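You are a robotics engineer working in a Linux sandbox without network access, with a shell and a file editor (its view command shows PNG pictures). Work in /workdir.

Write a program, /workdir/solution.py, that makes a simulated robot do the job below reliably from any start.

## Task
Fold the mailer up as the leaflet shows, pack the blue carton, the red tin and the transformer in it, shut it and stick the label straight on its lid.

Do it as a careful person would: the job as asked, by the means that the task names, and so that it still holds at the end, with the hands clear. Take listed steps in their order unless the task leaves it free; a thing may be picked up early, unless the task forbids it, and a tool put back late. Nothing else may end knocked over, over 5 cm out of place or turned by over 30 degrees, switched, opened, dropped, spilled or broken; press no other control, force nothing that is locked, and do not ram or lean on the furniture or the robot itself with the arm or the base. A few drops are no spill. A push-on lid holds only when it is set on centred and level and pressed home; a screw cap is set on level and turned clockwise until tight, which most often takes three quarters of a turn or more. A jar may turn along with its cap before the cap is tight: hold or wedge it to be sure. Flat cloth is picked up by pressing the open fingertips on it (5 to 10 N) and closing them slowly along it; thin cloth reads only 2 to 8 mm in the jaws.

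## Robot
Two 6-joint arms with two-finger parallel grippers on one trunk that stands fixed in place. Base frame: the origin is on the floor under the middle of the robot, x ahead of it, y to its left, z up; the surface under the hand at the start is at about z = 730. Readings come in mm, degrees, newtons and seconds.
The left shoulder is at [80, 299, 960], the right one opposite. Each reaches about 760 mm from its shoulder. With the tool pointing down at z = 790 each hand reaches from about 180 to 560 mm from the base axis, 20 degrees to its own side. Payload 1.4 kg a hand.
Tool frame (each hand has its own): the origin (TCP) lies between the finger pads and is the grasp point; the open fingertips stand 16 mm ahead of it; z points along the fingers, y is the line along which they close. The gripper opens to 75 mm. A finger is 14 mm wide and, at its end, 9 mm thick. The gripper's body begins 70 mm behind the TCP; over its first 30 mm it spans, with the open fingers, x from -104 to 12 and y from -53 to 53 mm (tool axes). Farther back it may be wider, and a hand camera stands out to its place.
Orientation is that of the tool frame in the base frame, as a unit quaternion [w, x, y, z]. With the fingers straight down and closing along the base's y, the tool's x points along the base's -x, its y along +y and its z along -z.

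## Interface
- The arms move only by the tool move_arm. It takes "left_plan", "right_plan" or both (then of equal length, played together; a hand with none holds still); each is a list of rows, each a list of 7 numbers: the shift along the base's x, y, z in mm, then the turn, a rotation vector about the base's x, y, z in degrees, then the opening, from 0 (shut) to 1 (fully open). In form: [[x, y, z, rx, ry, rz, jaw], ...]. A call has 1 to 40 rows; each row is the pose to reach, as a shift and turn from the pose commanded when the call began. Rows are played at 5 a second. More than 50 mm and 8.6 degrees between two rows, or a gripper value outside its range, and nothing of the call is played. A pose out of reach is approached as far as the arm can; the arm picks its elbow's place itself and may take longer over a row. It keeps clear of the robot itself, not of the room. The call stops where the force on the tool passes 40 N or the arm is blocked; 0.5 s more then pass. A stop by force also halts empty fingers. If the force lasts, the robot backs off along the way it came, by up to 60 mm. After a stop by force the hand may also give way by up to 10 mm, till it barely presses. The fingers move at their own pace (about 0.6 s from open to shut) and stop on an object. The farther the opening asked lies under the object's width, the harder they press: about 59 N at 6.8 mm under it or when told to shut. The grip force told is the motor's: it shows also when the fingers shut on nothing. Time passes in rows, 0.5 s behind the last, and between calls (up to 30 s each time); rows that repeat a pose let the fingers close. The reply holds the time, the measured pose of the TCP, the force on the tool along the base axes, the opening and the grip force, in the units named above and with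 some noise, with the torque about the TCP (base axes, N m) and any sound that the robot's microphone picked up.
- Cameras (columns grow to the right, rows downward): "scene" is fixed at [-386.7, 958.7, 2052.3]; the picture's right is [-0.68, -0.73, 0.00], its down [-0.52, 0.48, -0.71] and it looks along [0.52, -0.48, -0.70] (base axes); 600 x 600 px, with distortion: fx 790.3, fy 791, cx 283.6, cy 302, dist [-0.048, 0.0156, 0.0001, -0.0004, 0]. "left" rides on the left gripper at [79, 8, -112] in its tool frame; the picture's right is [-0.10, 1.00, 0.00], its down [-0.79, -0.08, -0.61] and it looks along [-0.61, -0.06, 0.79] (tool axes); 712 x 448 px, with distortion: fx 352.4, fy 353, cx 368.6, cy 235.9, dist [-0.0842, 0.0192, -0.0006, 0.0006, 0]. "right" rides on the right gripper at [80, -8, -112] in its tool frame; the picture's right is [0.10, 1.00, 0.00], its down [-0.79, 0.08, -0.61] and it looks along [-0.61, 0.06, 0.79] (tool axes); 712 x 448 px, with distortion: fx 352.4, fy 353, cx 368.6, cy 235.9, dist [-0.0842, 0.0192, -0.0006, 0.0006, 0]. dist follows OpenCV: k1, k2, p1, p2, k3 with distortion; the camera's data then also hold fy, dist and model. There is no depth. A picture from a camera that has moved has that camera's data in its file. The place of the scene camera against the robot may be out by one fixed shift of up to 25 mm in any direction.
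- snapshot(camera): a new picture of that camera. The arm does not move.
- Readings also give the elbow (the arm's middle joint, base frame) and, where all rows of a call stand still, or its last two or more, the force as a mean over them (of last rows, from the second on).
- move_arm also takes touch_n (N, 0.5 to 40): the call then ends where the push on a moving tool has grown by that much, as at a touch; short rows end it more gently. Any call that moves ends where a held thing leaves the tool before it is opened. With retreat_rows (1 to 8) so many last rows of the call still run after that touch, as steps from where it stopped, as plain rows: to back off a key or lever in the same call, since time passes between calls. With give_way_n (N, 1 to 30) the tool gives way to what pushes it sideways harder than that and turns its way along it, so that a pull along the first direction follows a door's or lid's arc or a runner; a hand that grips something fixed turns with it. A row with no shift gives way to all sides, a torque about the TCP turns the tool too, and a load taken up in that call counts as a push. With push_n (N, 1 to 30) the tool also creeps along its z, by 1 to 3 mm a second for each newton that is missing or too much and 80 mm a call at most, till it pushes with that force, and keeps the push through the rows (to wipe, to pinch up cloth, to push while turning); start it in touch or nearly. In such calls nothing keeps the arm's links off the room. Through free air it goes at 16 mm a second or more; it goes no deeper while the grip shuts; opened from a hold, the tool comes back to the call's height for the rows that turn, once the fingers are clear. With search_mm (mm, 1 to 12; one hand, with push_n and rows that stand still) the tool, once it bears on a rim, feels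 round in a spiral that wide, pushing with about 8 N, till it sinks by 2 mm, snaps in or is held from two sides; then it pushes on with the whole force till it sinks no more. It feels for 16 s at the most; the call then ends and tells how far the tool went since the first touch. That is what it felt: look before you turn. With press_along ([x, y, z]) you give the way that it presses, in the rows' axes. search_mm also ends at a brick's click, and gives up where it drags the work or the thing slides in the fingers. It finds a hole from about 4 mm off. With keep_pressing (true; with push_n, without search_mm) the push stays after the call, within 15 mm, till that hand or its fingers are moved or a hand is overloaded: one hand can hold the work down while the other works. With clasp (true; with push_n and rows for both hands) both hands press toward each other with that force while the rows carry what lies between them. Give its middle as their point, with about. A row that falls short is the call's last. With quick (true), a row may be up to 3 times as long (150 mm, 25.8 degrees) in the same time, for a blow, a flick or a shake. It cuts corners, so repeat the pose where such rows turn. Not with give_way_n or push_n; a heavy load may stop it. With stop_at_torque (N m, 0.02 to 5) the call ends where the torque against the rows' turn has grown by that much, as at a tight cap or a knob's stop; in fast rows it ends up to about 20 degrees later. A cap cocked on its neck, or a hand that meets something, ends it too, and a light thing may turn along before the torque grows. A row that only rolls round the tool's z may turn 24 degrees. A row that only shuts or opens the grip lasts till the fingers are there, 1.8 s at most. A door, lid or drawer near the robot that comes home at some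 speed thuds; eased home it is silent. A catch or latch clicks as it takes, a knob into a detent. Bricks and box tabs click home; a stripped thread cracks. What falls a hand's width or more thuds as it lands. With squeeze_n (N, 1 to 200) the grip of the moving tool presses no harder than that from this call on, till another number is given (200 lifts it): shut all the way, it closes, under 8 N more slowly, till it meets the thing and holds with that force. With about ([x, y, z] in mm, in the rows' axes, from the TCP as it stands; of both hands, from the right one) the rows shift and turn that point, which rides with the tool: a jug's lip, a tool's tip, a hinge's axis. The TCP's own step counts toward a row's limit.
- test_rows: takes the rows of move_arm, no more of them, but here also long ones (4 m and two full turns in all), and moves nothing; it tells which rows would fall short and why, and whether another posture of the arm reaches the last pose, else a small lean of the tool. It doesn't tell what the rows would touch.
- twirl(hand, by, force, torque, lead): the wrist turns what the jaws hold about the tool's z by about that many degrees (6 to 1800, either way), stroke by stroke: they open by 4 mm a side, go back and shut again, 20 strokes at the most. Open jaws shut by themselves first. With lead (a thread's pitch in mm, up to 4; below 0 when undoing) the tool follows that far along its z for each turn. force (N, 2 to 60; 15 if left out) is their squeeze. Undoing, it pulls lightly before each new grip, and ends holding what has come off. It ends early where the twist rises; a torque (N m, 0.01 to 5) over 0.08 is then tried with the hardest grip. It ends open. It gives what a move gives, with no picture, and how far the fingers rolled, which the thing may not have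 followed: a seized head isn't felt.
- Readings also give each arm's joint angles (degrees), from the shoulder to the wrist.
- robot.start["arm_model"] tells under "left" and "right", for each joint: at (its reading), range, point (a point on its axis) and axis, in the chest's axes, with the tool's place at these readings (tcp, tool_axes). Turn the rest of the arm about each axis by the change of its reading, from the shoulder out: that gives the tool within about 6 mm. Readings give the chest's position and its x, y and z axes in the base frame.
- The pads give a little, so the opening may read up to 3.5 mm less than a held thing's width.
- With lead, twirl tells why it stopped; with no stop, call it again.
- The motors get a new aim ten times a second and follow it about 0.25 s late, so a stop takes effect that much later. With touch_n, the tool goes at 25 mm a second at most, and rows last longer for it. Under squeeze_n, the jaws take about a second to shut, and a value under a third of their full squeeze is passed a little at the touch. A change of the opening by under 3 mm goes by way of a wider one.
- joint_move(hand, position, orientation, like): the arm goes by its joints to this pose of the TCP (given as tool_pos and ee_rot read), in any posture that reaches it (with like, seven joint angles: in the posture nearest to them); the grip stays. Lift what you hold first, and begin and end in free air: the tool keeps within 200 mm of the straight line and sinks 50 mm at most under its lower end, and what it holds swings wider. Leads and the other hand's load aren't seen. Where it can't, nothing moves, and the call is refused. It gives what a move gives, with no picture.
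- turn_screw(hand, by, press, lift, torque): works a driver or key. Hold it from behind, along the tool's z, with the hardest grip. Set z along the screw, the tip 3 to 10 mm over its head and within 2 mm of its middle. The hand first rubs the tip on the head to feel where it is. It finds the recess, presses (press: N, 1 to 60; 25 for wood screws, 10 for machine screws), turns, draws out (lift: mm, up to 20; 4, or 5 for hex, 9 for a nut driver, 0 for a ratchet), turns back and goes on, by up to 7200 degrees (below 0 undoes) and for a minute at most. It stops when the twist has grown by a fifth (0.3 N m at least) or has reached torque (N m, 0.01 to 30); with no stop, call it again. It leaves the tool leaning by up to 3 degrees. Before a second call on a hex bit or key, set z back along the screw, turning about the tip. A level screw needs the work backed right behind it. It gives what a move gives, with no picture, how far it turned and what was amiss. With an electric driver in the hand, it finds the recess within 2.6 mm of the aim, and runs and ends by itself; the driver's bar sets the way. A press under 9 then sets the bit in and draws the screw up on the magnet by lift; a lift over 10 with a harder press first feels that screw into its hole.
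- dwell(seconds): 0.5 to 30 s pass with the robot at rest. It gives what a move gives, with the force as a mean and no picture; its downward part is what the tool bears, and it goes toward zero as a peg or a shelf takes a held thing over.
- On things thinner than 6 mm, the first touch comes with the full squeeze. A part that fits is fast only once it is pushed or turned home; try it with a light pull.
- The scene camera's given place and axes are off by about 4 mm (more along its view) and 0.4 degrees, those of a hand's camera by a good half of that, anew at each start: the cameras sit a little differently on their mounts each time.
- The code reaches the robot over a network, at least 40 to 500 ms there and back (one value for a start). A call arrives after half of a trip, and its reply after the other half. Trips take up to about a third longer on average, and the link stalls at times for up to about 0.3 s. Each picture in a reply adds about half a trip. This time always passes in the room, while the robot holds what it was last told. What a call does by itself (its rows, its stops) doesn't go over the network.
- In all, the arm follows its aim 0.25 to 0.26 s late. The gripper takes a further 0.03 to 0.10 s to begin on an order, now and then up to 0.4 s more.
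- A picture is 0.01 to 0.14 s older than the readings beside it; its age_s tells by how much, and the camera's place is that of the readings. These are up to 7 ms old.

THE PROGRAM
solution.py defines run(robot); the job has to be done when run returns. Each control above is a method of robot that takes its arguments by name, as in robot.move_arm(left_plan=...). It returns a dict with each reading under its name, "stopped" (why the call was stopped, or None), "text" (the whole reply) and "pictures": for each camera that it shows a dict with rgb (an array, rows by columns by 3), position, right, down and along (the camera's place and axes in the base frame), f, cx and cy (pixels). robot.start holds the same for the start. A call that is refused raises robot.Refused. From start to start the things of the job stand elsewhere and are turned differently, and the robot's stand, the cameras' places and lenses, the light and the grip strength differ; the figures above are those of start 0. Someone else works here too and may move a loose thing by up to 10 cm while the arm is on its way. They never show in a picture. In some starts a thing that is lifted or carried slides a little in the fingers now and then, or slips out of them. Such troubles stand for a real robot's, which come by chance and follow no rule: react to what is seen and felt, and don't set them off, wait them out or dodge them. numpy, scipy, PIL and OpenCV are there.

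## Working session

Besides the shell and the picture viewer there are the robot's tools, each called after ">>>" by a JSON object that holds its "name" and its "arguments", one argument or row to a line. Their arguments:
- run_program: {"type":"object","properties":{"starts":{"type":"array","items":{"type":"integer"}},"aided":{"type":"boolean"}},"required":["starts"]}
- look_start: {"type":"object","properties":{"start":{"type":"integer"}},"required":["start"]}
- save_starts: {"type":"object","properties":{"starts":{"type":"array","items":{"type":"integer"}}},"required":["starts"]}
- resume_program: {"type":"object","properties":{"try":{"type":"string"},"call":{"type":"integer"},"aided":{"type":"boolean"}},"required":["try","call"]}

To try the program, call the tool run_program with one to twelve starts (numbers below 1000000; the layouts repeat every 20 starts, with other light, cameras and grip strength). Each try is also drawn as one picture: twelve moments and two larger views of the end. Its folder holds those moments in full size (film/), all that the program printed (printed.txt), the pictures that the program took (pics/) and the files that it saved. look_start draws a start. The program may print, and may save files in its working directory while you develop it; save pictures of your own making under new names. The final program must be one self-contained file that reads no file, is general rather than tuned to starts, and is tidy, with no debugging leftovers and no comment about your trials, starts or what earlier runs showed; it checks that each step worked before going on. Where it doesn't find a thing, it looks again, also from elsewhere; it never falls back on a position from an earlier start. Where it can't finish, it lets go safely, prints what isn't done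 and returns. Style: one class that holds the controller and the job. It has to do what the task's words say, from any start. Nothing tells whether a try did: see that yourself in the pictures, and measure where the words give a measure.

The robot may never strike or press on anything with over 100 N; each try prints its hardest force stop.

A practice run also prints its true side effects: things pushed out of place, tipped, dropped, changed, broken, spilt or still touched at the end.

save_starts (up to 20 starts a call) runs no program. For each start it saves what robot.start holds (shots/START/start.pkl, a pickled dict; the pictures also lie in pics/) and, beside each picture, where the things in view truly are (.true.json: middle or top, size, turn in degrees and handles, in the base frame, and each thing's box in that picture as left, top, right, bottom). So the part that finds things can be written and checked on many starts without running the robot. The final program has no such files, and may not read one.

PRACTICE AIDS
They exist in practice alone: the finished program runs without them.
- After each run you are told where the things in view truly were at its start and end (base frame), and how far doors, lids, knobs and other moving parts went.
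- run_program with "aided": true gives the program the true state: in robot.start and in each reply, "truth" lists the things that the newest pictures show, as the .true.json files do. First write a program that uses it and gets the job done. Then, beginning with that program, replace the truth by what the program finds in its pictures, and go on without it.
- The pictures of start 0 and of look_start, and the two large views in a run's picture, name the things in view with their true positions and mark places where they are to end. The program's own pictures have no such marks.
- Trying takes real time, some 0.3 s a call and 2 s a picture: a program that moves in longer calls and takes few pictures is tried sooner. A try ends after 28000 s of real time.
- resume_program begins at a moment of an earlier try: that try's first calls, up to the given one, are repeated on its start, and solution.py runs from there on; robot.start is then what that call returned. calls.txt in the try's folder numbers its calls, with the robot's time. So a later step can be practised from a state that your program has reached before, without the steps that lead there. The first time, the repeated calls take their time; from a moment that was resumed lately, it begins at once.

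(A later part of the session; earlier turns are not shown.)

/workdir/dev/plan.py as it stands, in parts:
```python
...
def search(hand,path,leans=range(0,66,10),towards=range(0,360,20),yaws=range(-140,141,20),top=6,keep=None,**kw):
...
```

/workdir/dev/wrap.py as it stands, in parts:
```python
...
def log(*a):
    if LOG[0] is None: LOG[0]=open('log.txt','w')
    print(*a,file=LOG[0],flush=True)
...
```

```bash
cd /workdir; cp -r src dev/src_104; grep 'FAILED\|DONE' runs/104_start*/log.txt | cut -c1-220; for s in 20 23 33 39; do echo "--- $s"; sed -n '/== step 9/,$p' runs/104_start$s/log.txt | grep -v "look l\|look r" | head -22 | cut -c1-200; done
```

```text
runs/104_start20/log.txt:FAILED Failed('the lid did not stay shut') shut_lid:1358 < work:1743 < main:1754 < run:1747
runs/104_start21/log.txt:DONE clock 956.7
runs/104_start23/log.txt:FAILED Failed('the lid did not stay shut') shut_lid:1358 < work:1743 < main:1754 < run:1747
runs/104_start26/log.txt:DONE clock 952.8
runs/104_start28/log.txt:FAILED Failed('the lid did not stay shut') shut_lid:1358 < work:1743 < main:1754 < run:1747
runs/104_start29/log.txt:DONE clock 899.0
runs/104_start32/log.txt:DONE clock 844.9
runs/104_start33/log.txt:FAILED Failed('the left hand cannot reach [391. 396. 926.]') move:301 < move:1701 < both:281 < locate:667 < shut_lid:1355 < work:1743
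runs/104_start35/log.txt:FAILED Failed('a pose was out of reach') play:369 < move:306 < move:1701 < go:278 < reach:416 < hold_down:906
runs/104_start36/log.txt:DONE clock 1018.0
runs/104_start37/log.txt:FAILED Failed('the left side did not come up') raise_side:1168 < fold_left_side:1241 < work:1743 < main:1754 < run:1747
runs/104_start39/log.txt:FAILED Failed('the lid did not stay shut') shut_lid:1358 < work:1743 < main:1754 < run:1747
--- 20
== step 9 shutting the lid call 375 clock 790 real 1268
#376 shut_lid:18 r e(2,0,2) F(4,3,-0) w69.8
#377 shut_lid:19 lid=12.7 flap=116 r e(-7,3,2) F(3,2,2) w69.7
#378 shut_lid:21 M(380,177,742) y-2 t0 B=86.2 lid=5.1 flap=129 blue(408,216,755 y-90 t0) red (405,140,754 y175 t0) tran(355,145,755 y-90 t0) r e(-10,5,6) F(5,2,0) w45.5
   ! #379 stopped in row 5 (right hand): the held thing left the tool
#380 shut_lid:22 M(378,177,742) y-4 t0 B=91.3 lid=32.2 flap=128 wR=89 blue(407,216,755 y-92 t0) red (402,140,754 y173 t0) tran(352,146,755 y-91 t0) r e(-6,-1,-10) F(-2,-4,9) w45.2
#381 shut_lid:23 M(379,178,742) y-3 t0 lid=43.7 r e(-5,-2,-13) F(-4,-4,7) w45.8
#382 shut_lid:24 M(377,182,742) y-3 t0 lid=30.5 flap=102 wR=87.9 blue(406,222,755 y-91 t0) red (401,143,754 y173 t0) tran(352,149,755 y-91 t0) r e(-21,-4,-17) F(2,-4,7) w65.9
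#383 shut_lid:28 M(374,182,742) y-4 t0 flap=115 tran(350,150,755 y-91 t0) r e(-28,-4,-19) F(3,-1,13) w65.6
#384 shut_lid:29 M(373,183,742) y-4 t0 lid=31.6 flap=117 blue(403,223,755 y-92 t0) tran(348,150,755 y-92 t0)
   ! #385 stopped in row 6 (right hand): the held thing left the tool
#386 shut_lid:30 M(348,178,742) y-6 t0 lid=14.7 flap=72.6 wR=86.2 blue(381,216,755 y-96 t0) red (373,137,754 y171 t0) tran(324,146,755 y-94 t0) r e(-1,0,3) F(3,3,-2) w66.1
#387 locate:3 l e(1,0,1) F(1,2,0) w74.5 r e(-1,-3,-1) F(-1,-1,-0) w74.9
  located [356.8 180.1  -5.9] err [ 0.6 -1.4 -0.1] n 316 front 84
  support 0.10 against {'lid': 83}
#396 shut_lid:33 M(356,209,742) y-10 t0 lid=17.8 flap=94.5 blue(392,245,755 y-100 t0) red (378,164,754 y167 t0) tran(330,176,755 y-97 t0) r e(-5,-6,-11) F(0,-3,5) w66.4
#397 shut_lid:28 M(342,217,742) y-15 t0 lid=31.2 flap=97.4 wR=87.9 blue(381,253,755 y-105 t0) red (363,170,754 y163 t0) tran(317,186,755 y-101 t0) r e(-24,-8,-19) F(-4,-12,22) w67.6
#398 shut_lid:29 M(342,218,742) y-15 t0
   ! #399 stopped in row 8 (right hand): the held thing left the tool
#400 shut_lid:30 M(344,215,742) y-11 t0 lid=13.3 flap=67.8 wR=86.7 blue(381,253,755 y-102 t0) red (367,169,754 y166 t0) tran(321,183,755 y-98 t0) r e(0,1,5) F(0,1,-1) w66.4
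#401 locate:3 lid=15 l e(-2,2,-0) F(-2,-1,-0) w74.5 r e(-2,2,4) F(-0,0,-2) w75.0
  located [348.9 218.  -11.4] err [-3.3 -0.5 -0.7] n 350 front 88
--- 23
== step 9 shutting the lid call 374 clock 797 real 1336
#375 shut_lid:18 r e(1,-1,2) F(5,1,-0) w70.1
#376 shut_lid:19 lid=13.8 flap=113 r e(-6,1,3) F(3,0,2) w70.1
#377 shut_lid:21 M(416,58,743) y0 t0 B=86.6 lid=7.5 flap=128 blue(439,102,755 y-90 t0) red (443,21,754 y156 t0) tran(394,27,755 y92 t0) r e(-6,3,5) F(3,-0,-0) w45.7
#378 shut_lid:22 M(416,58,742) y0 t0 B=91.3 lid=36.1 flap=130 r e(-5,-0,-6) F(1,-2,3) w45.2
#379 shut_lid:23 lid=45.5 r e(-6,-0,-8) F(1,-1,4) w45.3
#380 shut_lid:24 lid=30.8 flap=98.8 r e(-24,0,-14) F(2,-5,6) w66.8
#381 shut_lid:28 M(416,59,748) y0 t6 lid=38.1 flap=104 blue(441,102,758 y-90 t6) red (444,22,757 y155 t6) tran(397,28,763 y92 t6) r e(-32,-2,-23) F(-4,-13,20) w66.7
#382 shut_lid:29 M(417,61,745) y0 t3 lid=34.9 blue(441,104,756 y-90 t3) red (444,24,755 y156 t3) tran(397,30,758 y92 t3)
   ! #383 stopped in row 6 (right hand): the held thing left the tool
#384 shut_lid:30 M(392,59,742) y-6 t0 lid=19.1 flap=74.7 blue(421,100,755 y-97 t0) red (416,19,754 y150 t0) tran(369,31,755 y85 t0) r e(0,2,6) F(3,1,-1) w65.6
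#385 locate:3 l e(1,-0,0) F(-0,0,-0) w74.5 r e(3,1,4) F(-2,-0,-1) w74.5
  located [391.6  61.5  -5.4] err [ 2.2 -1.9  0.4] n 368 front 84
  support 0.04 against {'lid': 83}
#394 shut_lid:33 M(401,97,742) y-12 t0 lid=20.5 flap=101 blue(434,135,755 y-103 t0) red (419,53,754 y144 t0) tran(374,69,755 y80 t0) r e(-6,-4,-11) F(0,-1,5) w65.7
#395 shut_lid:28 M(392,100,742) y-14 t0 lid=33.7 flap=108 blue(427,137,755 y-105 t0) red (411,54,754 y143 t0) tran(366,71,755 y78 t0) r e(-28,-5,-16) F(-0,-5,18) w67.5
#396 shut_lid:29
   ! #397 stopped in row 8 (right hand): the held thing left the tool
#398 shut_lid:30 M(387,101,742) y-12 t0 lid=15.5 flap=63.1 wR=84.2 blue(422,140,755 y-104 t0) red (409,54,754 y145 t0) tran(363,71,755 y80 t0) r e(-2,2,6) F(-0,-0,-3) w65.7
#399 locate:3 l e(-1,1,0) F(-4,-1,-1) w74.5 r e(-5,1,4) F(0,0,-1) w74.4
  located [384.2 105.9 -10.9] err [-0.2  0.4  0.9] n 360 front 86
  support 0.33 against {'lid': 83}
--- 33
== step 9 shutting the lid call 409 clock 787 real 1352
#410 shut_lid:18 r e(0,2,2) F(3,2,-1) w69.8
#411 shut_lid:19 lid=13.5 flap=116 r e(-5,2,4) F(3,2,2) w69.8
   ! #412 stopped in row 4 (right hand): the held thing left the tool
#413 shut_lid:21 M(368,117,742) y-2 t0 lid=0.6 flap=131 blue(393,153,755 y178 t0) red (394,79,754 y135 t0) tran(347,86,755 y90 t0) r e(-5,3,6) F(2,-1,0) w43.1
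#414 shut_lid:22 M(365,119,743) y-2 t1 B=87.5 lid=35.6 flap=123 blue(390,155,756 y178 t1) red (391,81,754 y136 t1) tran(345,87,756 y90 t1) r e(-3,-3,-10) F(-7,-6,12) w46.6
#415 shut_lid:23 M(366,120,751) y-3 t8 lid=54.1 blue(393,155,760 y178 t8) red (394,81,758 y135 t8) tran(348,87,766 y90 t8) r e(-5,-5,-13) F(-4,-6,10) w46.6
#416 shut_lid:24 M(371,124,742) y-3 t0 B=91.3 lid=26.2 flap=97.1 blue(397,160,755 y177 t0) red (397,85,754 y136 t0) tran(349,93,755 y88 t0) r e(-23,-4,-18) F(4,-3,4) w64.0
#417 shut_lid:28 M(367,125,742) y-3 t0 lid=27.6 flap=107 blue(394,161,755 y177 t0) red (394,85,754 y135 t0) tran(345,94,755 y89 t0) r e(-25,-3,-16) F(2,-4,12) w69.6
#418 shut_lid:29 M(355,130,742) y-7 t0 lid=20.2 flap=104 blue(387,165,755 y172 t0) red (381,89,754 y132 t0) tran(335,100,755 y85 t0)
   ! #419 stopped in row 2 (right hand): the held thing left the tool
   ! #420 stopped in row 1 (right hand): the held thing left the tool
#421 shut_lid:30 M(344,133,742) y-11 t0 lid=11.1 flap=64.5 blue(380,165,755 y168 t0) red (368,89,754 y127 t0) tran(323,103,755 y82 t0) r e(-3,1,3) F(-0,-0,-2) w65.7
#422 locate:3 l e(-0,0,-0) F(2,-1,1) w75.0 r e(-1,0,2) F(-3,-0,-0) w75.0
  located [334.9 132.  -11. ] err [ 0.3 -0.6  0.1] n 328 front 86
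  support -0.17 against {'lid': 83}
#431 shut_lid:33 M(364,166,742) y-12 t0 lid=49.5 flap=73.3 wR=92.5 blue(400,197,755 y168 t0) red (386,120,754 y126 t0) tran(341,135,755 y81 t0) r e(6,-1,-3) F(-4,-4,4) w66.1
#432 shut_lid:28 M(351,179,742) y-21 t0 lid=80.7 flap=64.4 wR=88.7 blue(392,206,755 y158 t0) red (366,130,754 y118 t0) tran(324,151,755 y73 t0) r e(-5,-1,-2) F(-4,-8,18) w66.7
#433 shut_lid:29
#434 shut_lid:30 M(355,179,742) y-20 t0 lid=48.8 blue(395,207,755 y160 t0) red (371,131,754 y119 t0) tran(329,150,755 y74 t0) r e(1,2,1) F(2,0,-3) w65.9
#435 locate:3 l e(-3,6,0) F(-3,-0,0) w75.0 r e(0,0,0) F(-0,1,-2) w75.0
  located [344.5 178.4 -19.2] err [-1.1 -0.2  0.9] n 316 front 87
--- 39
== step 9 shutting the lid call 397 clock 815 real 1298
#398 shut_lid:18 r e(3,1,4) F(5,3,-1) w70.0
#399 shut_lid:19 lid=13.7 flap=116 r e(-5,2,4) F(3,2,2) w70.1
#400 shut_lid:21 M(380,166,742) y3 t0 B=90.4 lid=8 flap=126 blue(398,203,755 y-88 t0) red (409,132,754 y-132 t0) tran(355,134,755 y93 t0) r e(-5,3,6) F(1,0,1) w47.6
#401 shut_lid:22 M(377,167,742) y1 t0 lid=38.6 flap=130 blue(396,203,755 y-90 t0) red (406,131,754 y-133 t0) tran(353,134,755 y92 t0) r e(-6,1,-5) F(1,-1,1) w45.3
#402 shut_lid:23 lid=47.5 flap=132 r e(-7,1,-8) F(-0,-2,6) w45.1
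#403 shut_lid:24 M(377,168,742) y1 t0 lid=36.6 flap=104 r e(-22,-1,-15) F(2,-4,6) w66.8
#404 shut_lid:28 M(377,172,744) y1 t2 lid=40.1 flap=109 blue(398,209,756 y-90 t2) red (407,136,755 y-133 t2) tran(354,139,758 y91 t2) r e(-26,-6,-24) F(-3,-12,19) w66.9
#405 shut_lid:29 M(378,173,742) y1 t0 lid=38.3 blue(398,210,755 y-90 t0) red (407,137,754 y-133 t0) tran(354,140,755 y92 t0)
   ! #406 stopped in row 6 (right hand): the held thing left the tool
#407 shut_lid:30 M(348,166,742) y-5 t0 lid=18.6 flap=75.5 blue(372,201,755 y-97 t0) red (372,127,754 y-139 t0) tran(321,136,755 y86 t0) r e(1,2,8) F(1,0,-3) w65.5
#408 locate:3 iL=86.4 l e(1,0,0) F(1,1,0) w74.8 r e(3,2,3) F(-3,-2,-1) w74.9
  located [333.7 171.2  -4.3] err [0.5 0.9 0.6] n 337 front 86
  support 0.24 against {'lid': 83}
#417 shut_lid:33 M(359,214,742) y-11 t0 lid=25.1 flap=105 blue(387,246,755 y-104 t0) red (378,170,754 y-145 t0) tran(328,183,755 y80 t0) r e(-4,-6,-11) F(-2,-6,8) w66.7
#418 shut_lid:28 M(349,213,742) y-14 t0 lid=39.6 flap=106 blue(379,243,755 y-106 t0) red (369,167,754 y-147 t0) tran(318,181,755 y78 t0) r e(-20,-9,-18) F(-4,-10,22) w68.3
#419 shut_lid:29 M(349,213,742) y-13 t0
   ! #420 stopped in row 8 (right hand): the held thing left the tool
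#421 shut_lid:30 M(352,214,742) y-9 t0 lid=21.3 flap=77.8 blue(381,247,755 y-101 t0) red (376,169,754 y-142 t0) tran(324,179,755 y83 t0) r e(-0,-0,1) F(1,2,-1) w66.1
#422 locate:3 l e(-1,1,-1) F(-0,-0,-0) w74.8 r e(-1,-0,0) F(0,0,-0) w74.9
  located [335.2 218.2  -8.2] err [-2.  -0.   0.7] n 353 front 88
  support 0.53 against {'lid': 83}
```

```bash
cd /workdir; for s in 28 35 21 26 29 32 36; do echo "--- $s"; sed -n '/== step 9/,/== step 10/p' runs/104_start$s/log.txt | grep -v "look l\|look r" | head -16 | cut -c1-170; done
```

```text
--- 28
== step 9 shutting the lid call 387 clock 705 real 1188
#388 shut_lid:18 r e(1,0,1) F(-1,-0,-0) w69.8
#389 shut_lid:19 lid=15.7 flap=111 r e(-5,2,1) F(3,0,2) w69.9
#390 shut_lid:21 M(361,53,742) y2 t0 B=91 lid=7.6 flap=123 blue(386,89,755 y89 t0) red (390,19,754 y95 t0) tran(339,26,755 y-88 t0) r e(-5,2,2) F(1,-1,3) w44.8
#391 shut_lid:22 lid=46 flap=126 r e(-2,-0,-3) F(0,-1,4) w45.3
#392 shut_lid:23 lid=57.5 flap=128 r e(-2,-0,-2) F(-1,-0,4) w45.3
#393 shut_lid:24 M(361,54,742) y2 t0 lid=64.3 flap=89.9 r e(-6,-0,-2) F(-0,0,3) w66.7
#394 shut_lid:28 lid=83.4 flap=52 r e(-5,1,-1) F(-0,-1,10) w66.6
#395 shut_lid:29
#396 shut_lid:30 lid=50.9 flap=60.8 tL=93.8 r e(-0,0,2) F(-1,0,-2) w66.5
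#397 locate:3 l e(1,0,2) F(1,-0,0) w74.9 r e(0,-1,-2) F(-2,-1,-1) w75.2
  located [351.3  50.5   2.1] err [-1.7 -2.9  0.3] n 259 front 88
  support -0.85 against {'lid': 83}
#404 shut_lid:33 lid=60.7 flap=72.3 r e(-1,-0,-3) F(-1,-1,2) w66.1
#405 shut_lid:28 lid=84.8 flap=42.4 r e(-6,2,1) F(1,0,11) w66.1
#406 shut_lid:29 flap=40.4
--- 35
== step 9 shutting the lid call 444 clock 912 real 1390
#445 shut_lid:18 r e(1,0,1) F(4,0,1) w69.7
#446 shut_lid:19 lid=12.8 flap=113 r e(-5,3,3) F(2,1,2) w69.8
#447 shut_lid:21 M(329,83,743) y-7 t1 lid=-11.8 flap=89.9 blue(361,114,755 y83 t1) red (356,41,755 y78 t1) tran(308,51,756 y-5 t1) r e(-4,5,8) F(3,1,0) w49.2
#448 shut_lid:22 M(333,83,762) y-7 t19 lid=48.1 flap=88.1 wR=87.6 blue(368,114,764 y83 t19) red (362,41,762 y78 t19) tran(317,51,779 y-4 t19) r e(-10,-2,-13) F(-2,-4,10) 
#449 shut_lid:23 M(335,86,758) y-8 t15 B=84.5 lid=56.1 flap=86.8 wR=88.6 blue(370,116,763 y83 t15) red (365,43,760 y78 t15) tran(320,53,774 y-5 t15) r e(-7,-5,-21) F(-6,-
#450 shut_lid:24 M(337,87,742) y-7 t0 lid=29.4 flap=67.1 wR=86.3 blue(370,118,755 y83 t0) red (365,45,754 y77 t0) tran(318,56,755 y-6 t0) r e(-19,-3,-14) F(0,-4,7) w66.2
#451 shut_lid:28 M(337,87,750) y-7 t7 lid=36 flap=75.7 blue(372,119,759 y83 t7) red (366,45,757 y77 t7) tran(320,57,764 y-6 t7) r e(-29,-4,-21) F(-1,-8,19) w67.1
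#452 shut_lid:29 M(337,89,748) y-6 t6 lid=34.5 red (366,47,756 y78 t6) tran(320,58,762 y-6 t6)
   ! #453 stopped in row 6 (right hand): the held thing left the tool
#454 shut_lid:30 M(319,89,742) y-10 t0 lid=21.1 flap=62.9 blue(354,118,755 y80 t0) red (344,45,754 y74 t0) tran(299,59,755 y-9 t0) r e(-0,1,1) F(-0,0,-2) w65.5
#455 locate:3 l e(-0,0,1) F(2,-0,1) w74.7 r e(1,-1,0) F(-1,-1,-0) w74.5
  located [313.4  88.7 -10. ] err [ 0.3  0.1 -0.5] n 336 front 85
  support 0.11 against {'lid': 83}
#464 shut_lid:33 M(333,128,742) y-13 t0 lid=31.8 flap=65.8 wR=88.6 blue(370,155,755 y77 t0) red (355,80,754 y71 t0) tran(310,96,755 y-12 t0) r e(-2,-7,-11) F(-3,-4,8) w66
#465 shut_lid:28 M(324,133,742) y-15 t0 B=91.3 lid=43.8 flap=62.2 wR=92.5 tR=88.8 blue(361,160,755 y75 t0) red (344,85,754 y69 t0) tran(300,102,755 y-15 t0) r e(-22,-8,-1
--- 21
== step 9 shutting the lid call 403 clock 802 real 1368
#404 shut_lid:18 r e(2,-0,-0) F(2,2,1) w69.6
#405 shut_lid:19 lid=15.4 flap=114 r e(-5,2,3) F(2,0,4) w70.0
#406 shut_lid:21 M(364,117,743) y0 t0 B=90.3 lid=13 flap=122 r e(-6,2,2) F(4,2,1) w45.7
#407 shut_lid:22 M(364,117,742) y0 t0 B=91.3 lid=50.6 flap=123 r e(-3,1,-1) F(-0,-2,3) w45.3
#408 shut_lid:23 lid=61.4 r e(-2,2,-1) F(-1,-0,3) w45.5
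#409 shut_lid:24 M(364,118,742) y0 t0 lid=69.9 flap=99.5 r e(-7,1,-0) F(2,-1,3) w66.2
#410 shut_lid:28 lid=91 flap=88.5 r e(-4,3,4) F(-1,-1,9) w65.9
#411 shut_lid:29
#412 shut_lid:30 r e(-0,1,1) F(-0,1,-1) w65.9
#413 locate:3 l e(1,1,1) F(-2,-2,-0) w75.0 r e(1,2,-0) F(-2,-2,-1) w75.1
  located [354.8 120.3   0.7] err [-1.8  1.   0.1] n 416 front 89
  support 0.85 against {'lid': 83}
== step 10 the label call 420 clock 835 real 1414
--- 26
== step 9 shutting the lid call 415 clock 799 real 1282
#416 shut_lid:18 r e(1,-1,1) F(3,1,0) w69.9
#417 shut_lid:19 lid=14.8 flap=113 r e(-7,1,1) F(3,1,2) w70.0
#418 shut_lid:21 M(345,51,743) y2 t0 B=90.6 lid=9.1 flap=127 blue(365,95,755 y-90 t0) red (370,15,754 y-83 t0) tran(319,23,755 y1 t0) r e(-8,2,3) F(4,-1,-0) w42.5
#419 shut_lid:22 M(345,51,742) y2 t0 lid=47 flap=126 r e(-4,0,-3) F(-1,-2,4) w45.0
#420 shut_lid:23 lid=58.7 flap=127 r e(-3,1,-2) F(1,-1,4) w45.0
#421 shut_lid:24 M(346,51,742) y2 t0 lid=65.4 flap=99.4 r e(-9,0,-2) F(1,-0,3) w65.8
#422 shut_lid:28 lid=91 flap=88.5 r e(-5,4,4) F(-2,-1,8) w65.4
#423 shut_lid:29
#424 shut_lid:30 r e(-2,-1,1) F(-0,1,-2) w65.4
#425 locate:3 l e(0,0,-0) F(-2,-1,-0) w74.9 r e(-2,-1,0) F(-3,-0,-1) w74.7
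  located [356.6  51.9   1.5] err [-1.9 -0.2 -0.6] n 430 front 88
  support 0.85 against {'lid': 83}
== step 10 the label call 432 clock 831 real 1321
--- 29
== step 9 shutting the lid call 389 clock 748 real 1208
#390 shut_lid:18 r e(2,1,3) F(4,1,-1) w69.7
#391 shut_lid:19 lid=15.2 flap=112 r e(-7,1,1) F(2,0,3) w69.8
#392 shut_lid:21 M(353,59,742) y4 t0 B=90.4 lid=11.3 flap=123 r e(-7,2,3) F(3,-0,0) w44.5
#393 shut_lid:22 lid=49.1 flap=124 r e(-3,1,-1) F(-1,-3,4) w44.5
#394 shut_lid:23 lid=60.4 flap=125 wR=88.1 r e(-3,0,-1) F(-2,-3,4) w44.6
#395 shut_lid:24 M(354,60,742) y4 t0 lid=65.2 flap=99.7 blue(373,101,755 y95 t0) r e(-8,1,-2) F(1,-2,2) w66.7
#396 shut_lid:28 lid=91 flap=88.5 r e(-3,3,5) F(-1,0,8) w66.6
#397 shut_lid:29
#398 shut_lid:30 tL=93.1 r e(0,1,2) F(1,2,-2) w66.5
#399 locate:3 l e(0,-1,-0) F(2,-0,-0) w74.9 r e(-0,-0,-1) F(-3,-0,-0) w75.1
  located [356.6  59.    3.8] err [-2.  -0.8  0.2] n 394 front 88
  support 0.85 against {'lid': 83}
== step 10 the label call 406 clock 780 real 1256
--- 32
== step 9 shutting the lid call 383 clock 704 real 1189
#384 shut_lid:18 r e(0,2,-0) F(1,1,0) w70.0
#385 shut_lid:19 lid=16.6 flap=113 r e(-4,2,1) F(2,1,3) w70.1
#386 shut_lid:21 B=89.2 lid=14.3 flap=122 r e(-6,1,2) F(4,0,1) w45.3
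#387 shut_lid:22 B=91.3 lid=51.1 flap=123 r e(-2,2,-1) F(-0,-1,4) w45.3
#388 shut_lid:23 lid=62.8 flap=124 r e(-3,2,-0) F(-0,-1,5) w45.3
#389 shut_lid:24 M(371,164,742) y4 t0 lid=70 flap=99.3 blue(385,198,755 y95 t0) red (405,125,754 y-143 t0) tran(344,133,755 y3 t0) r e(-7,0,-0) F(0,-2,3) w66.0
#390 shut_lid:28 lid=91 flap=88.5 r e(-2,3,4) F(1,0,9) w65.9
#391 shut_lid:29
#392 shut_lid:30 r e(-1,0,1) F(-1,0,-2) w65.9
#393 locate:3 l e(0,1,-1) F(-2,-1,-0) w74.7 r e(0,-1,-1) F(-3,-1,-0) w75.0
  located [360.5 163.2   4.2] err [-1.  -1.6  0.1] n 379 front 87
  support 0.85 against {'lid': 83}
== step 10 the label call 400 clock 734 real 1232
--- 36
== step 9 shutting the lid call 403 clock 854 real 1394
#404 shut_lid:18 r e(2,0,0) F(-2,-1,-2) w70.0
#405 shut_lid:19 lid=15.9 flap=112 r e(-5,1,1) F(1,0,2) w70.1
#406 shut_lid:21 M(355,47,742) y2 t0 B=89.6 lid=12.5 flap=122 r e(-7,1,3) F(4,-0,0) w45.5
#407 shut_lid:22 B=91.3 lid=49.4 flap=123 r e(-2,1,-2) F(1,-0,3) w45.4
#408 shut_lid:23 lid=60.3 flap=124 r e(-2,1,-2) F(0,1,4) w45.4
#409 shut_lid:24 M(356,48,742) y2 t0 lid=67.2 flap=100 r e(-8,1,-2) F(0,-0,-0) w66.2
#410 shut_lid:28 lid=91 flap=88.5 r e(-4,3,4) F(-1,-0,7) w66.2
#411 shut_lid:29
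#412 shut_lid:30 r e(-1,0,1) F(-0,1,-2) w66.2
#413 locate:3 l e(-0,0,0) F(2,0,1) w74.9 r e(-0,-1,0) F(-2,-1,-2) w75.1
  located [352.5  46.    2. ] err [-1.5 -0.1  0.5] n 418 front 89
  support 0.85 against {'lid': 83}
== step 10 the label call 420 clock 888 real 1447
```

```bash
cd /workdir; cat > dev/l1.py <<'E'
import re,sys,glob
for f in sorted(sum((glob.glob('runs/%s/log.txt'%a) for a in sys.argv[1:]),[])):
    t=open(f).read()
    if '== step 9' not in t: continue
    a,b=t.split('== step 9',1)
    v={}
    for k,x in re.findall(r' (\w+)=(-?[\d.]+)',a): v[k]=float(x)
    b=b.split('== step 10')[0]
    L=[l for l in b.split('\n') if 'shut_lid' in l][:7]
    seq=[]
    for l in L:
        m=re.search(r'lid=(-?[\d.]+)',l); n=re.search(r'flap=(-?[\d.]+)',l); w=re.search(r'wR=(-?[\d.]+)',l)
        seq.append('%s/%s%s'%(m[1][:4].rstrip('.') if m else '-',n[1][:3].rstrip('.') if n else '-','(w%s)'%w[1] if w else ''))
    print(f[5:16],' '.join('%s%.0f'%(k,v.get(k,-1)) for k in('wL','wR','tL','tR','iL','iR','lid','flap')),'|',' '.join(seq))
E
python3 dev/l1.py '09[0-9]_*' '10[0-4]_*'; diff <(sed -n '/def shut_lid/,$p' dev/src_102/d_fold.py) <(sed -n '/def shut_lid/,$p' src/d_fold.py) | grep '^<'
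```

```text
095_start9/ wL90 wR88 tL-1 tR93 iL-1 iR87 lid1 flap63 | -/- 10/96 -/112 61.2/108 73/106 74.8/98 91/88
096_start9/ wL88 wR87 tL-1 tR92 iL-1 iR87 lid1 flap63 | -/- 10.7/96 12.6/107 65.7/104(w88.2) 76.2/96 77.9/- 93.5/85
097_start20 wL91 wR86 tL94 tR87 iL86 iR92 lid1 flap66 | -/- 12/105 -/114 63.8/109(w88.1) 76.5/107 -/94 94.1/85
097_start24 wL91 wR85 tL93 tR88 iL86 iR91 lid-1 flap68 | -/- 10.4/107 -/119 60.1/116(w88.1) 73.4/- 75.8/97 91/88
097_start25 wL91 wR85 tL92 tR88 iL87 iR91 lid0 flap77 | -/- 6.5/111 4.6/134 49.8/-(w87.8) 65.8/142 70.4/98 91/88(w88.9)
097_start27 wL89 wR87 tL92 tR87 iL89 iR92 lid1 flap36 | -0.6/- -4.8/34 -1.6/5.4 37.2/19 50.6/21 46.9/-12 62.8/-47(w88.2)
097_start31 wL89 wR89 tL92 tR90 iL87 iR90 lid0 flap75 | -/- 7.6/109 -/128 55.9/126 69.8/- 73.4/98 91/88
097_start39 wL90 wR83 tL94 tR85 iL86 iR95 lid0 flap66 | -/- 11.1/103 13.1/105 51.5/120(w87.7) 68.7/126 73.3/98 91/88(w88.9)
102_start20 wL91 wR82 tL94 tR89 iL86 iR90 lid1 flap65 | -/- 12/96 15.5/101 36.8/140(w83.7) 73.1/113(w87.7) 77.8/95 93.6/85
102_start21 wL89 wR88 tL95 tR92 iL86 iR87 lid2 flap62 | -/- 15.1/84 20.6/88 76.3/77(w88.4) 79.7/71 83.1/61 88.6/32
102_start22 wL90 wR89 tL93 tR89 iL87 iR90 lid2 flap66 | -/- 10.5/98 12.8/103 67.2/102 79.1/98 78.1/93 95.1/83
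102_start23 wL93 wR82 tL93 tR89 iL86 iR90 lid2 flap62 | -/- 11.5/96 14.2/99 36.7/139(w83.7) 71.6/118(w87.7) 77.5/94 94/85
102_start26 wL90 wR87 tL93 tR92 iL87 iR89 lid2 flap62 | -/- 12.3/95 14.5/99 67.2/94(w88.2) 77.7/- -/- 83.7/92
102_start27 wL91 wR88 tL93 tR90 iL86 iR89 lid1 flap63 | -/- 10.9/96 -/109 58.2/110 72.1/113(w88.5) 74/98 91/88
102_start30 wL89 wR88 tL91 tR92 iL88 iR88 lid1 flap61 | -/- 12.4/95 14.7/102 69.3/97 80.1/91(w88.5) -/- 96.7/82
102_start31 wL88 wR88 tL91 tR91 iL88 iR89 lid1 flap64 | -/- 13.2/95 15.2/100 70.8/96 78.4/93 -/- 95.3/83
102_start33 wL90 wR89 tL93 tR90 iL87 iR90 lid1 flap66 | -/- 9.9/103 7.3/130 52.3/137 66.5/133 72.2/98 91/88
102_start34 wL88 wR88 tL93 tR90 iL87 iR90 lid1 flap64 | -/- 11.2/102 13/107 65.9/103 77.6/101 78.5/94 93.8/85(w88.9)
102_start38 wL89 wR89 tL93 tR92 iL87 iR87 lid1 flap66 | -/- 10.8/103 -/118 56.3/- 68.5/124 71.9/98 91/88
104_start20 wL92 wR88 tL94 tR87 iL86 iR92 lid1 flap66 | -/- 12.7/116 5.1/129 32.2/128(w89) 43.7/- 30.5/102(w87.9) -/115
104_start21 wL89 wR92 tL95 tR93 iL86 iR86 lid1 flap62 | -/- 15.4/114 13/122 50.6/123 61.4/- 69.9/99 91/88
104_start23 wL92 wR88 tL93 tR90 iL86 iR89 lid2 flap63 | -/- 13.8/113 7.5/128 36.1/130 45.5/- 30.8/98 38.1/104
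104_start26 wL89 wR92 tL93 tR90 iL86 iR89 lid2 flap63 | -/- 14.8/113 9.1/127 47/126 58.7/127 65.4/99 91/88
104_start28 wL90 wR91 tL95 tR88 iL86 iR92 lid1 flap61 | -/- 15.7/111 7.6/123 46/126 57.5/128 64.3/89 83.4/52
104_start29 wL92 wR87 tL94 tR91 iL86 iR89 lid1 flap62 | -/- 15.2/112 11.3/123 49.1/124 60.4/125(w88.1) 65.2/99 91/88
104_start32 wL89 wR89 tL93 tR89 iL86 iR91 lid1 flap64 | -/- 16.6/113 14.3/122 51.1/123 62.8/124 70/99 91/88
104_start33 wL90 wR88 tL93 tR91 iL87 iR88 lid1 flap65 | -/- 13.5/116 0.6/131 35.6/123 54.1/- 26.2/97 27.6/107
104_start35 wL93 wR86 tL93 tR90 iL87 iR90 lid1 flap64 | -/- 12.8/113 -11/89 48.1/88(w87.6) 56.1/86(w88.6) 29.4/67(w86.3) 36/75
104_start36 wL90 wR90 tL93 tR93 iL86 iR87 lid1 flap63 | -/- 15.9/112 12.5/122 49.4/123 60.3/124 67.2/100 91/88
104_start39 wL91 wR91 tL94 tR88 iL86 iR92 lid1 flap64 | -/- 13.7/116 8/126 38.6/130 47.5/132 36.6/104 40.1/109
<         """Grips lid and flap across their crease, carries the flap in behind the front wall and presses the lid down."""
<         def ridge(lid, flap, push=(0, 0, 0), gap=None, depth=29):
<             folds = {"back": 91.3, "lid": lid - 1.3, "flap": flap}
<             point, opposite = self.on("flap", folds, (232 + depth, -25, 0)), self.on("lid", folds, (232 - depth, -25, 0))
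<             gap = gap or np.linalg.norm(point - opposite)
<             return self.at(point, posture(max(-30, lid - 90 + flap / 2)), gap, (7, gap / 2, TIP), push)
<         def carried(lid):
<             return ridge(lid, 118, (3 * self.sin(lid - 30), 0, -3 * self.cos(lid - 30)))
<             folds = {"back": 91.3, "lid": lid - 1.3}
<             return self.at(self.on("lid", folds, (203, -25, 0)), posture(pitch), gap, (7, -gap / 2, TIP),
<                            force * self.normal("lid", folds))
<         above = self.moved(ridge(-2, 50, gap=64, depth=32), [0, 0, 10])
<         self.reach("right", [self.moved(above, [0, -80, 30]), above, ridge(-2, 56, gap=64, depth=32)], hold=1)
<         self.go("right", [ridge(lid, flap, (1, 0, -force), 64, 32) for lid, flap, force in (
<             (-3, 68, 1), (-3, 80, 3), (-2, 92, 4), (0, 104, 5))], step=10, hold=1)
<         self.go("right", [ridge(1, 107, (0, 0, -5), 50, 31), ridge(2, 112, (-0.5, 0, -4), 40, 30), carried(3)], hold=2)
<         self.go("right", [carried(lid) for lid in (12, 21, 30, 38, 46, 54, 60)], step=10, hold=1)
<         self.go("right", [carried(66), carried(73)], step=10, hold=1)
<         self.go("right", [pressed(74, 34, 34, 3), pressed(74, 24, 42, 3), pressed(75, 14, 52, 3), pressed(76, 4, 60, 3)], hold=1)
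<         self.folds.update(front=84.5, back=91.3, lid=90, flap=89)
<         for force in (9, 13, 17):
<             self.go("right", [pressed(81, 0, 62, 5), pressed(86, 0, 62, 7), pressed(92, 0, 62, force)], step=8, hold=1)
<             self.wait(4)
<             self.go("right", [pressed(88, 0, 62, 0), pressed(70, 0, 62, 0), self.moved(pressed(70, 0, 62, 0), [0, 0, 50])])
<             if self.support(self.locate(("front",)), {}, {"lid": 80}) > 0.55:
<             self.reach("right", [self.moved(pressed(70, 0, 62, 0), [0, 0, 50]), pressed(70, 0, 62, 0)])
```

```bash
cd /workdir; ls runs/104_start20/ runs/104_start20/film; ls runs/104_start20/pics | tail -30; cat dev/vm.py; sed -n '376,386p' runs/104_start20/calls.txt | cut -c1-200
```

```text
runs/104_start20/:
calls.txt
film
film.png
log.txt
pics
printed.txt
solution.py
step1.pkl
step2.pkl
step3.pkl
step4.pkl
step5.pkl
step6.pkl
step7.pkl
step8.pkl
step9.pkl
views

runs/104_start20/film:
00_0s.png
01_34s.png
02_56s.png
03_96s.png
04_148s.png
05_216s.png
06_272s.png
07_393s.png
08_559s.png
09_729s.png
10_815s.png
11_885s.png
441_left.json
441_left.png
443_left.json
443_left.png
444_right.json
444_right.png
446_right.json
446_right.png
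455_left.json
455_left.png
457_left.json
457_left.png
458_right.json
458_right.png
460_right.json
460_right.png
470_left.json
470_left.png
472_left.json
472_left.png
473_right.json
473_right.png
475_right.json
475_right.png
477_scene.json
477_scene.png
478_left.json
478_left.png
479_right.json
479_right.png
import sys,pickle,numpy as np,cv2
def load(f):
    v=pickle.load(open(f,'rb')); rgb=v['rgb']=v['rgb'].astype(np.float32)
    v['redness']=np.log((rgb[...,0]+8)/(rgb[...,1]+8)); v['warmth']=rgb[...,0]-.5*(rgb[...,1]+rgb[...,2]); v['card']=(v['redness']>.15).astype(np.float32)-(v['redness']<-.1); return v
def mont(ims,cols,scale,out='/workdir/pics/m.png',names=None):
    ims=[cv2.resize(np.ascontiguousarray(i).astype(np.uint8),None,fx=scale,fy=scale,interpolation=cv2.INTER_AREA) for i in ims]
    H=max(i.shape[0] for i in ims); W=max(i.shape[1] for i in ims); M=np.zeros((H*((len(ims)+cols-1)//cols),W*cols,3),np.uint8)
    for k,i in enumerate(ims):
        if names: cv2.putText(i,names[k],(2,12),0,.45,(255,255,0),1)
        M[k//cols*H:k//cols*H+i.shape[0],k%cols*W:k%cols*W+i.shape[1]]=i
    cv2.imwrite(out,M[...,::-1])
if __name__=='__main__':
    fs=sys.argv[3:]; mont([load(f)['rgb'] for f in fs],int(sys.argv[1]),float(sys.argv[2]),names=[f.split('/')[-3][4:]+' '+f.split('/')[-1][:-4] for f in fs])
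376 793.4 s move_arm
377 796.3 s move_arm
378 798.1 s move_arm
379 799.8 s move_arm
380 802.0 s move_arm
381 803.4 s move_arm
382 806.1 s move_arm
383 808.4 s move_arm
384 815.2 s dwell
385 817.4 s move_arm
386 818.3 s move_arm
```

```bash
cd /workdir; ls runs/104_start20/pics | awk -F_ '$1>370 && $1<392' | grep png | tr '\n' ' '; python3 -c "
import cv2
i=cv2.imread('runs/104_start20/film/10_815s.png'); print(i.shape)
"
```

```text
371_left.png 384_left.png 386_left.png 387_right.png 389_right.png (400, 640, 3)
```

View /workdir/runs/104_start20/film/10_815s.png

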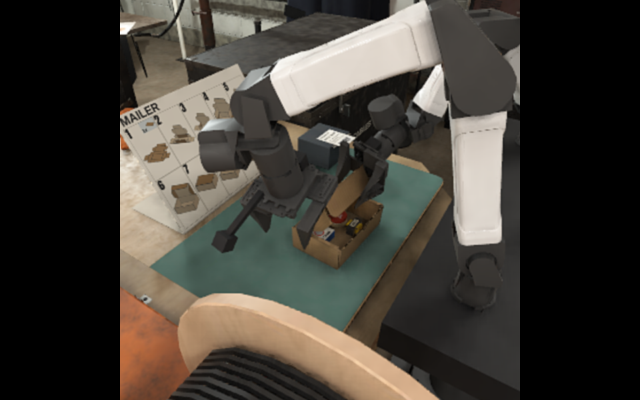

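```bash
cd /workdir; ls runs/104_start{23,39,33,35,28}/film | tr '\n' ' '; python3 -c "
import cv2,numpy as np
i=cv2.imread('runs/104_start20/film/10_815s.png')[110:280,270:440]
cv2.imwrite('pics/m.png',cv2.resize(i,None,fx=5,fy=5,interpolation=cv2.INTER_CUBIC))
"
```

```text
runs/104_start23/film: 00_0s.png 01_35s.png 02_61s.png 03_109s.png 04_161s.png 05_227s.png 06_289s.png 07_406s.png 08_574s.png 09_750s.png 10_836s.png 11_890s.png  runs/104_start28/film: 00_0s.png 01_25s.png 02_65s.png 03_91s.png 04_132s.png 05_172s.png 06_252s.png 07_314s.png 08_448s.png 09_562s.png 10_738s.png 11_774s.png  runs/104_start33/film: 00_0s.png 01_36s.png 02_65s.png 03_101s.png 04_157s.png 05_205s.png 06_293s.png 07_367s.png 08_527s.png 09_722s.png 10_803s.png 11_861s.png  runs/104_start35/film: 00_0s.png 01_37s.png 02_70s.png 03_108s.png 04_164s.png 05_240s.png 06_346s.png 07_492s.png 08_688s.png 09_806s.png 10_943s.png 11_1024s.png  runs/104_start39/film: 00_0s.png 01_34s.png 02_60s.png 03_101s.png 04_155s.png 05_226s.png 06_288s.png 07_404s.png 08_569s.png 09_752s.png 10_839s.png 11_910s.png 
```

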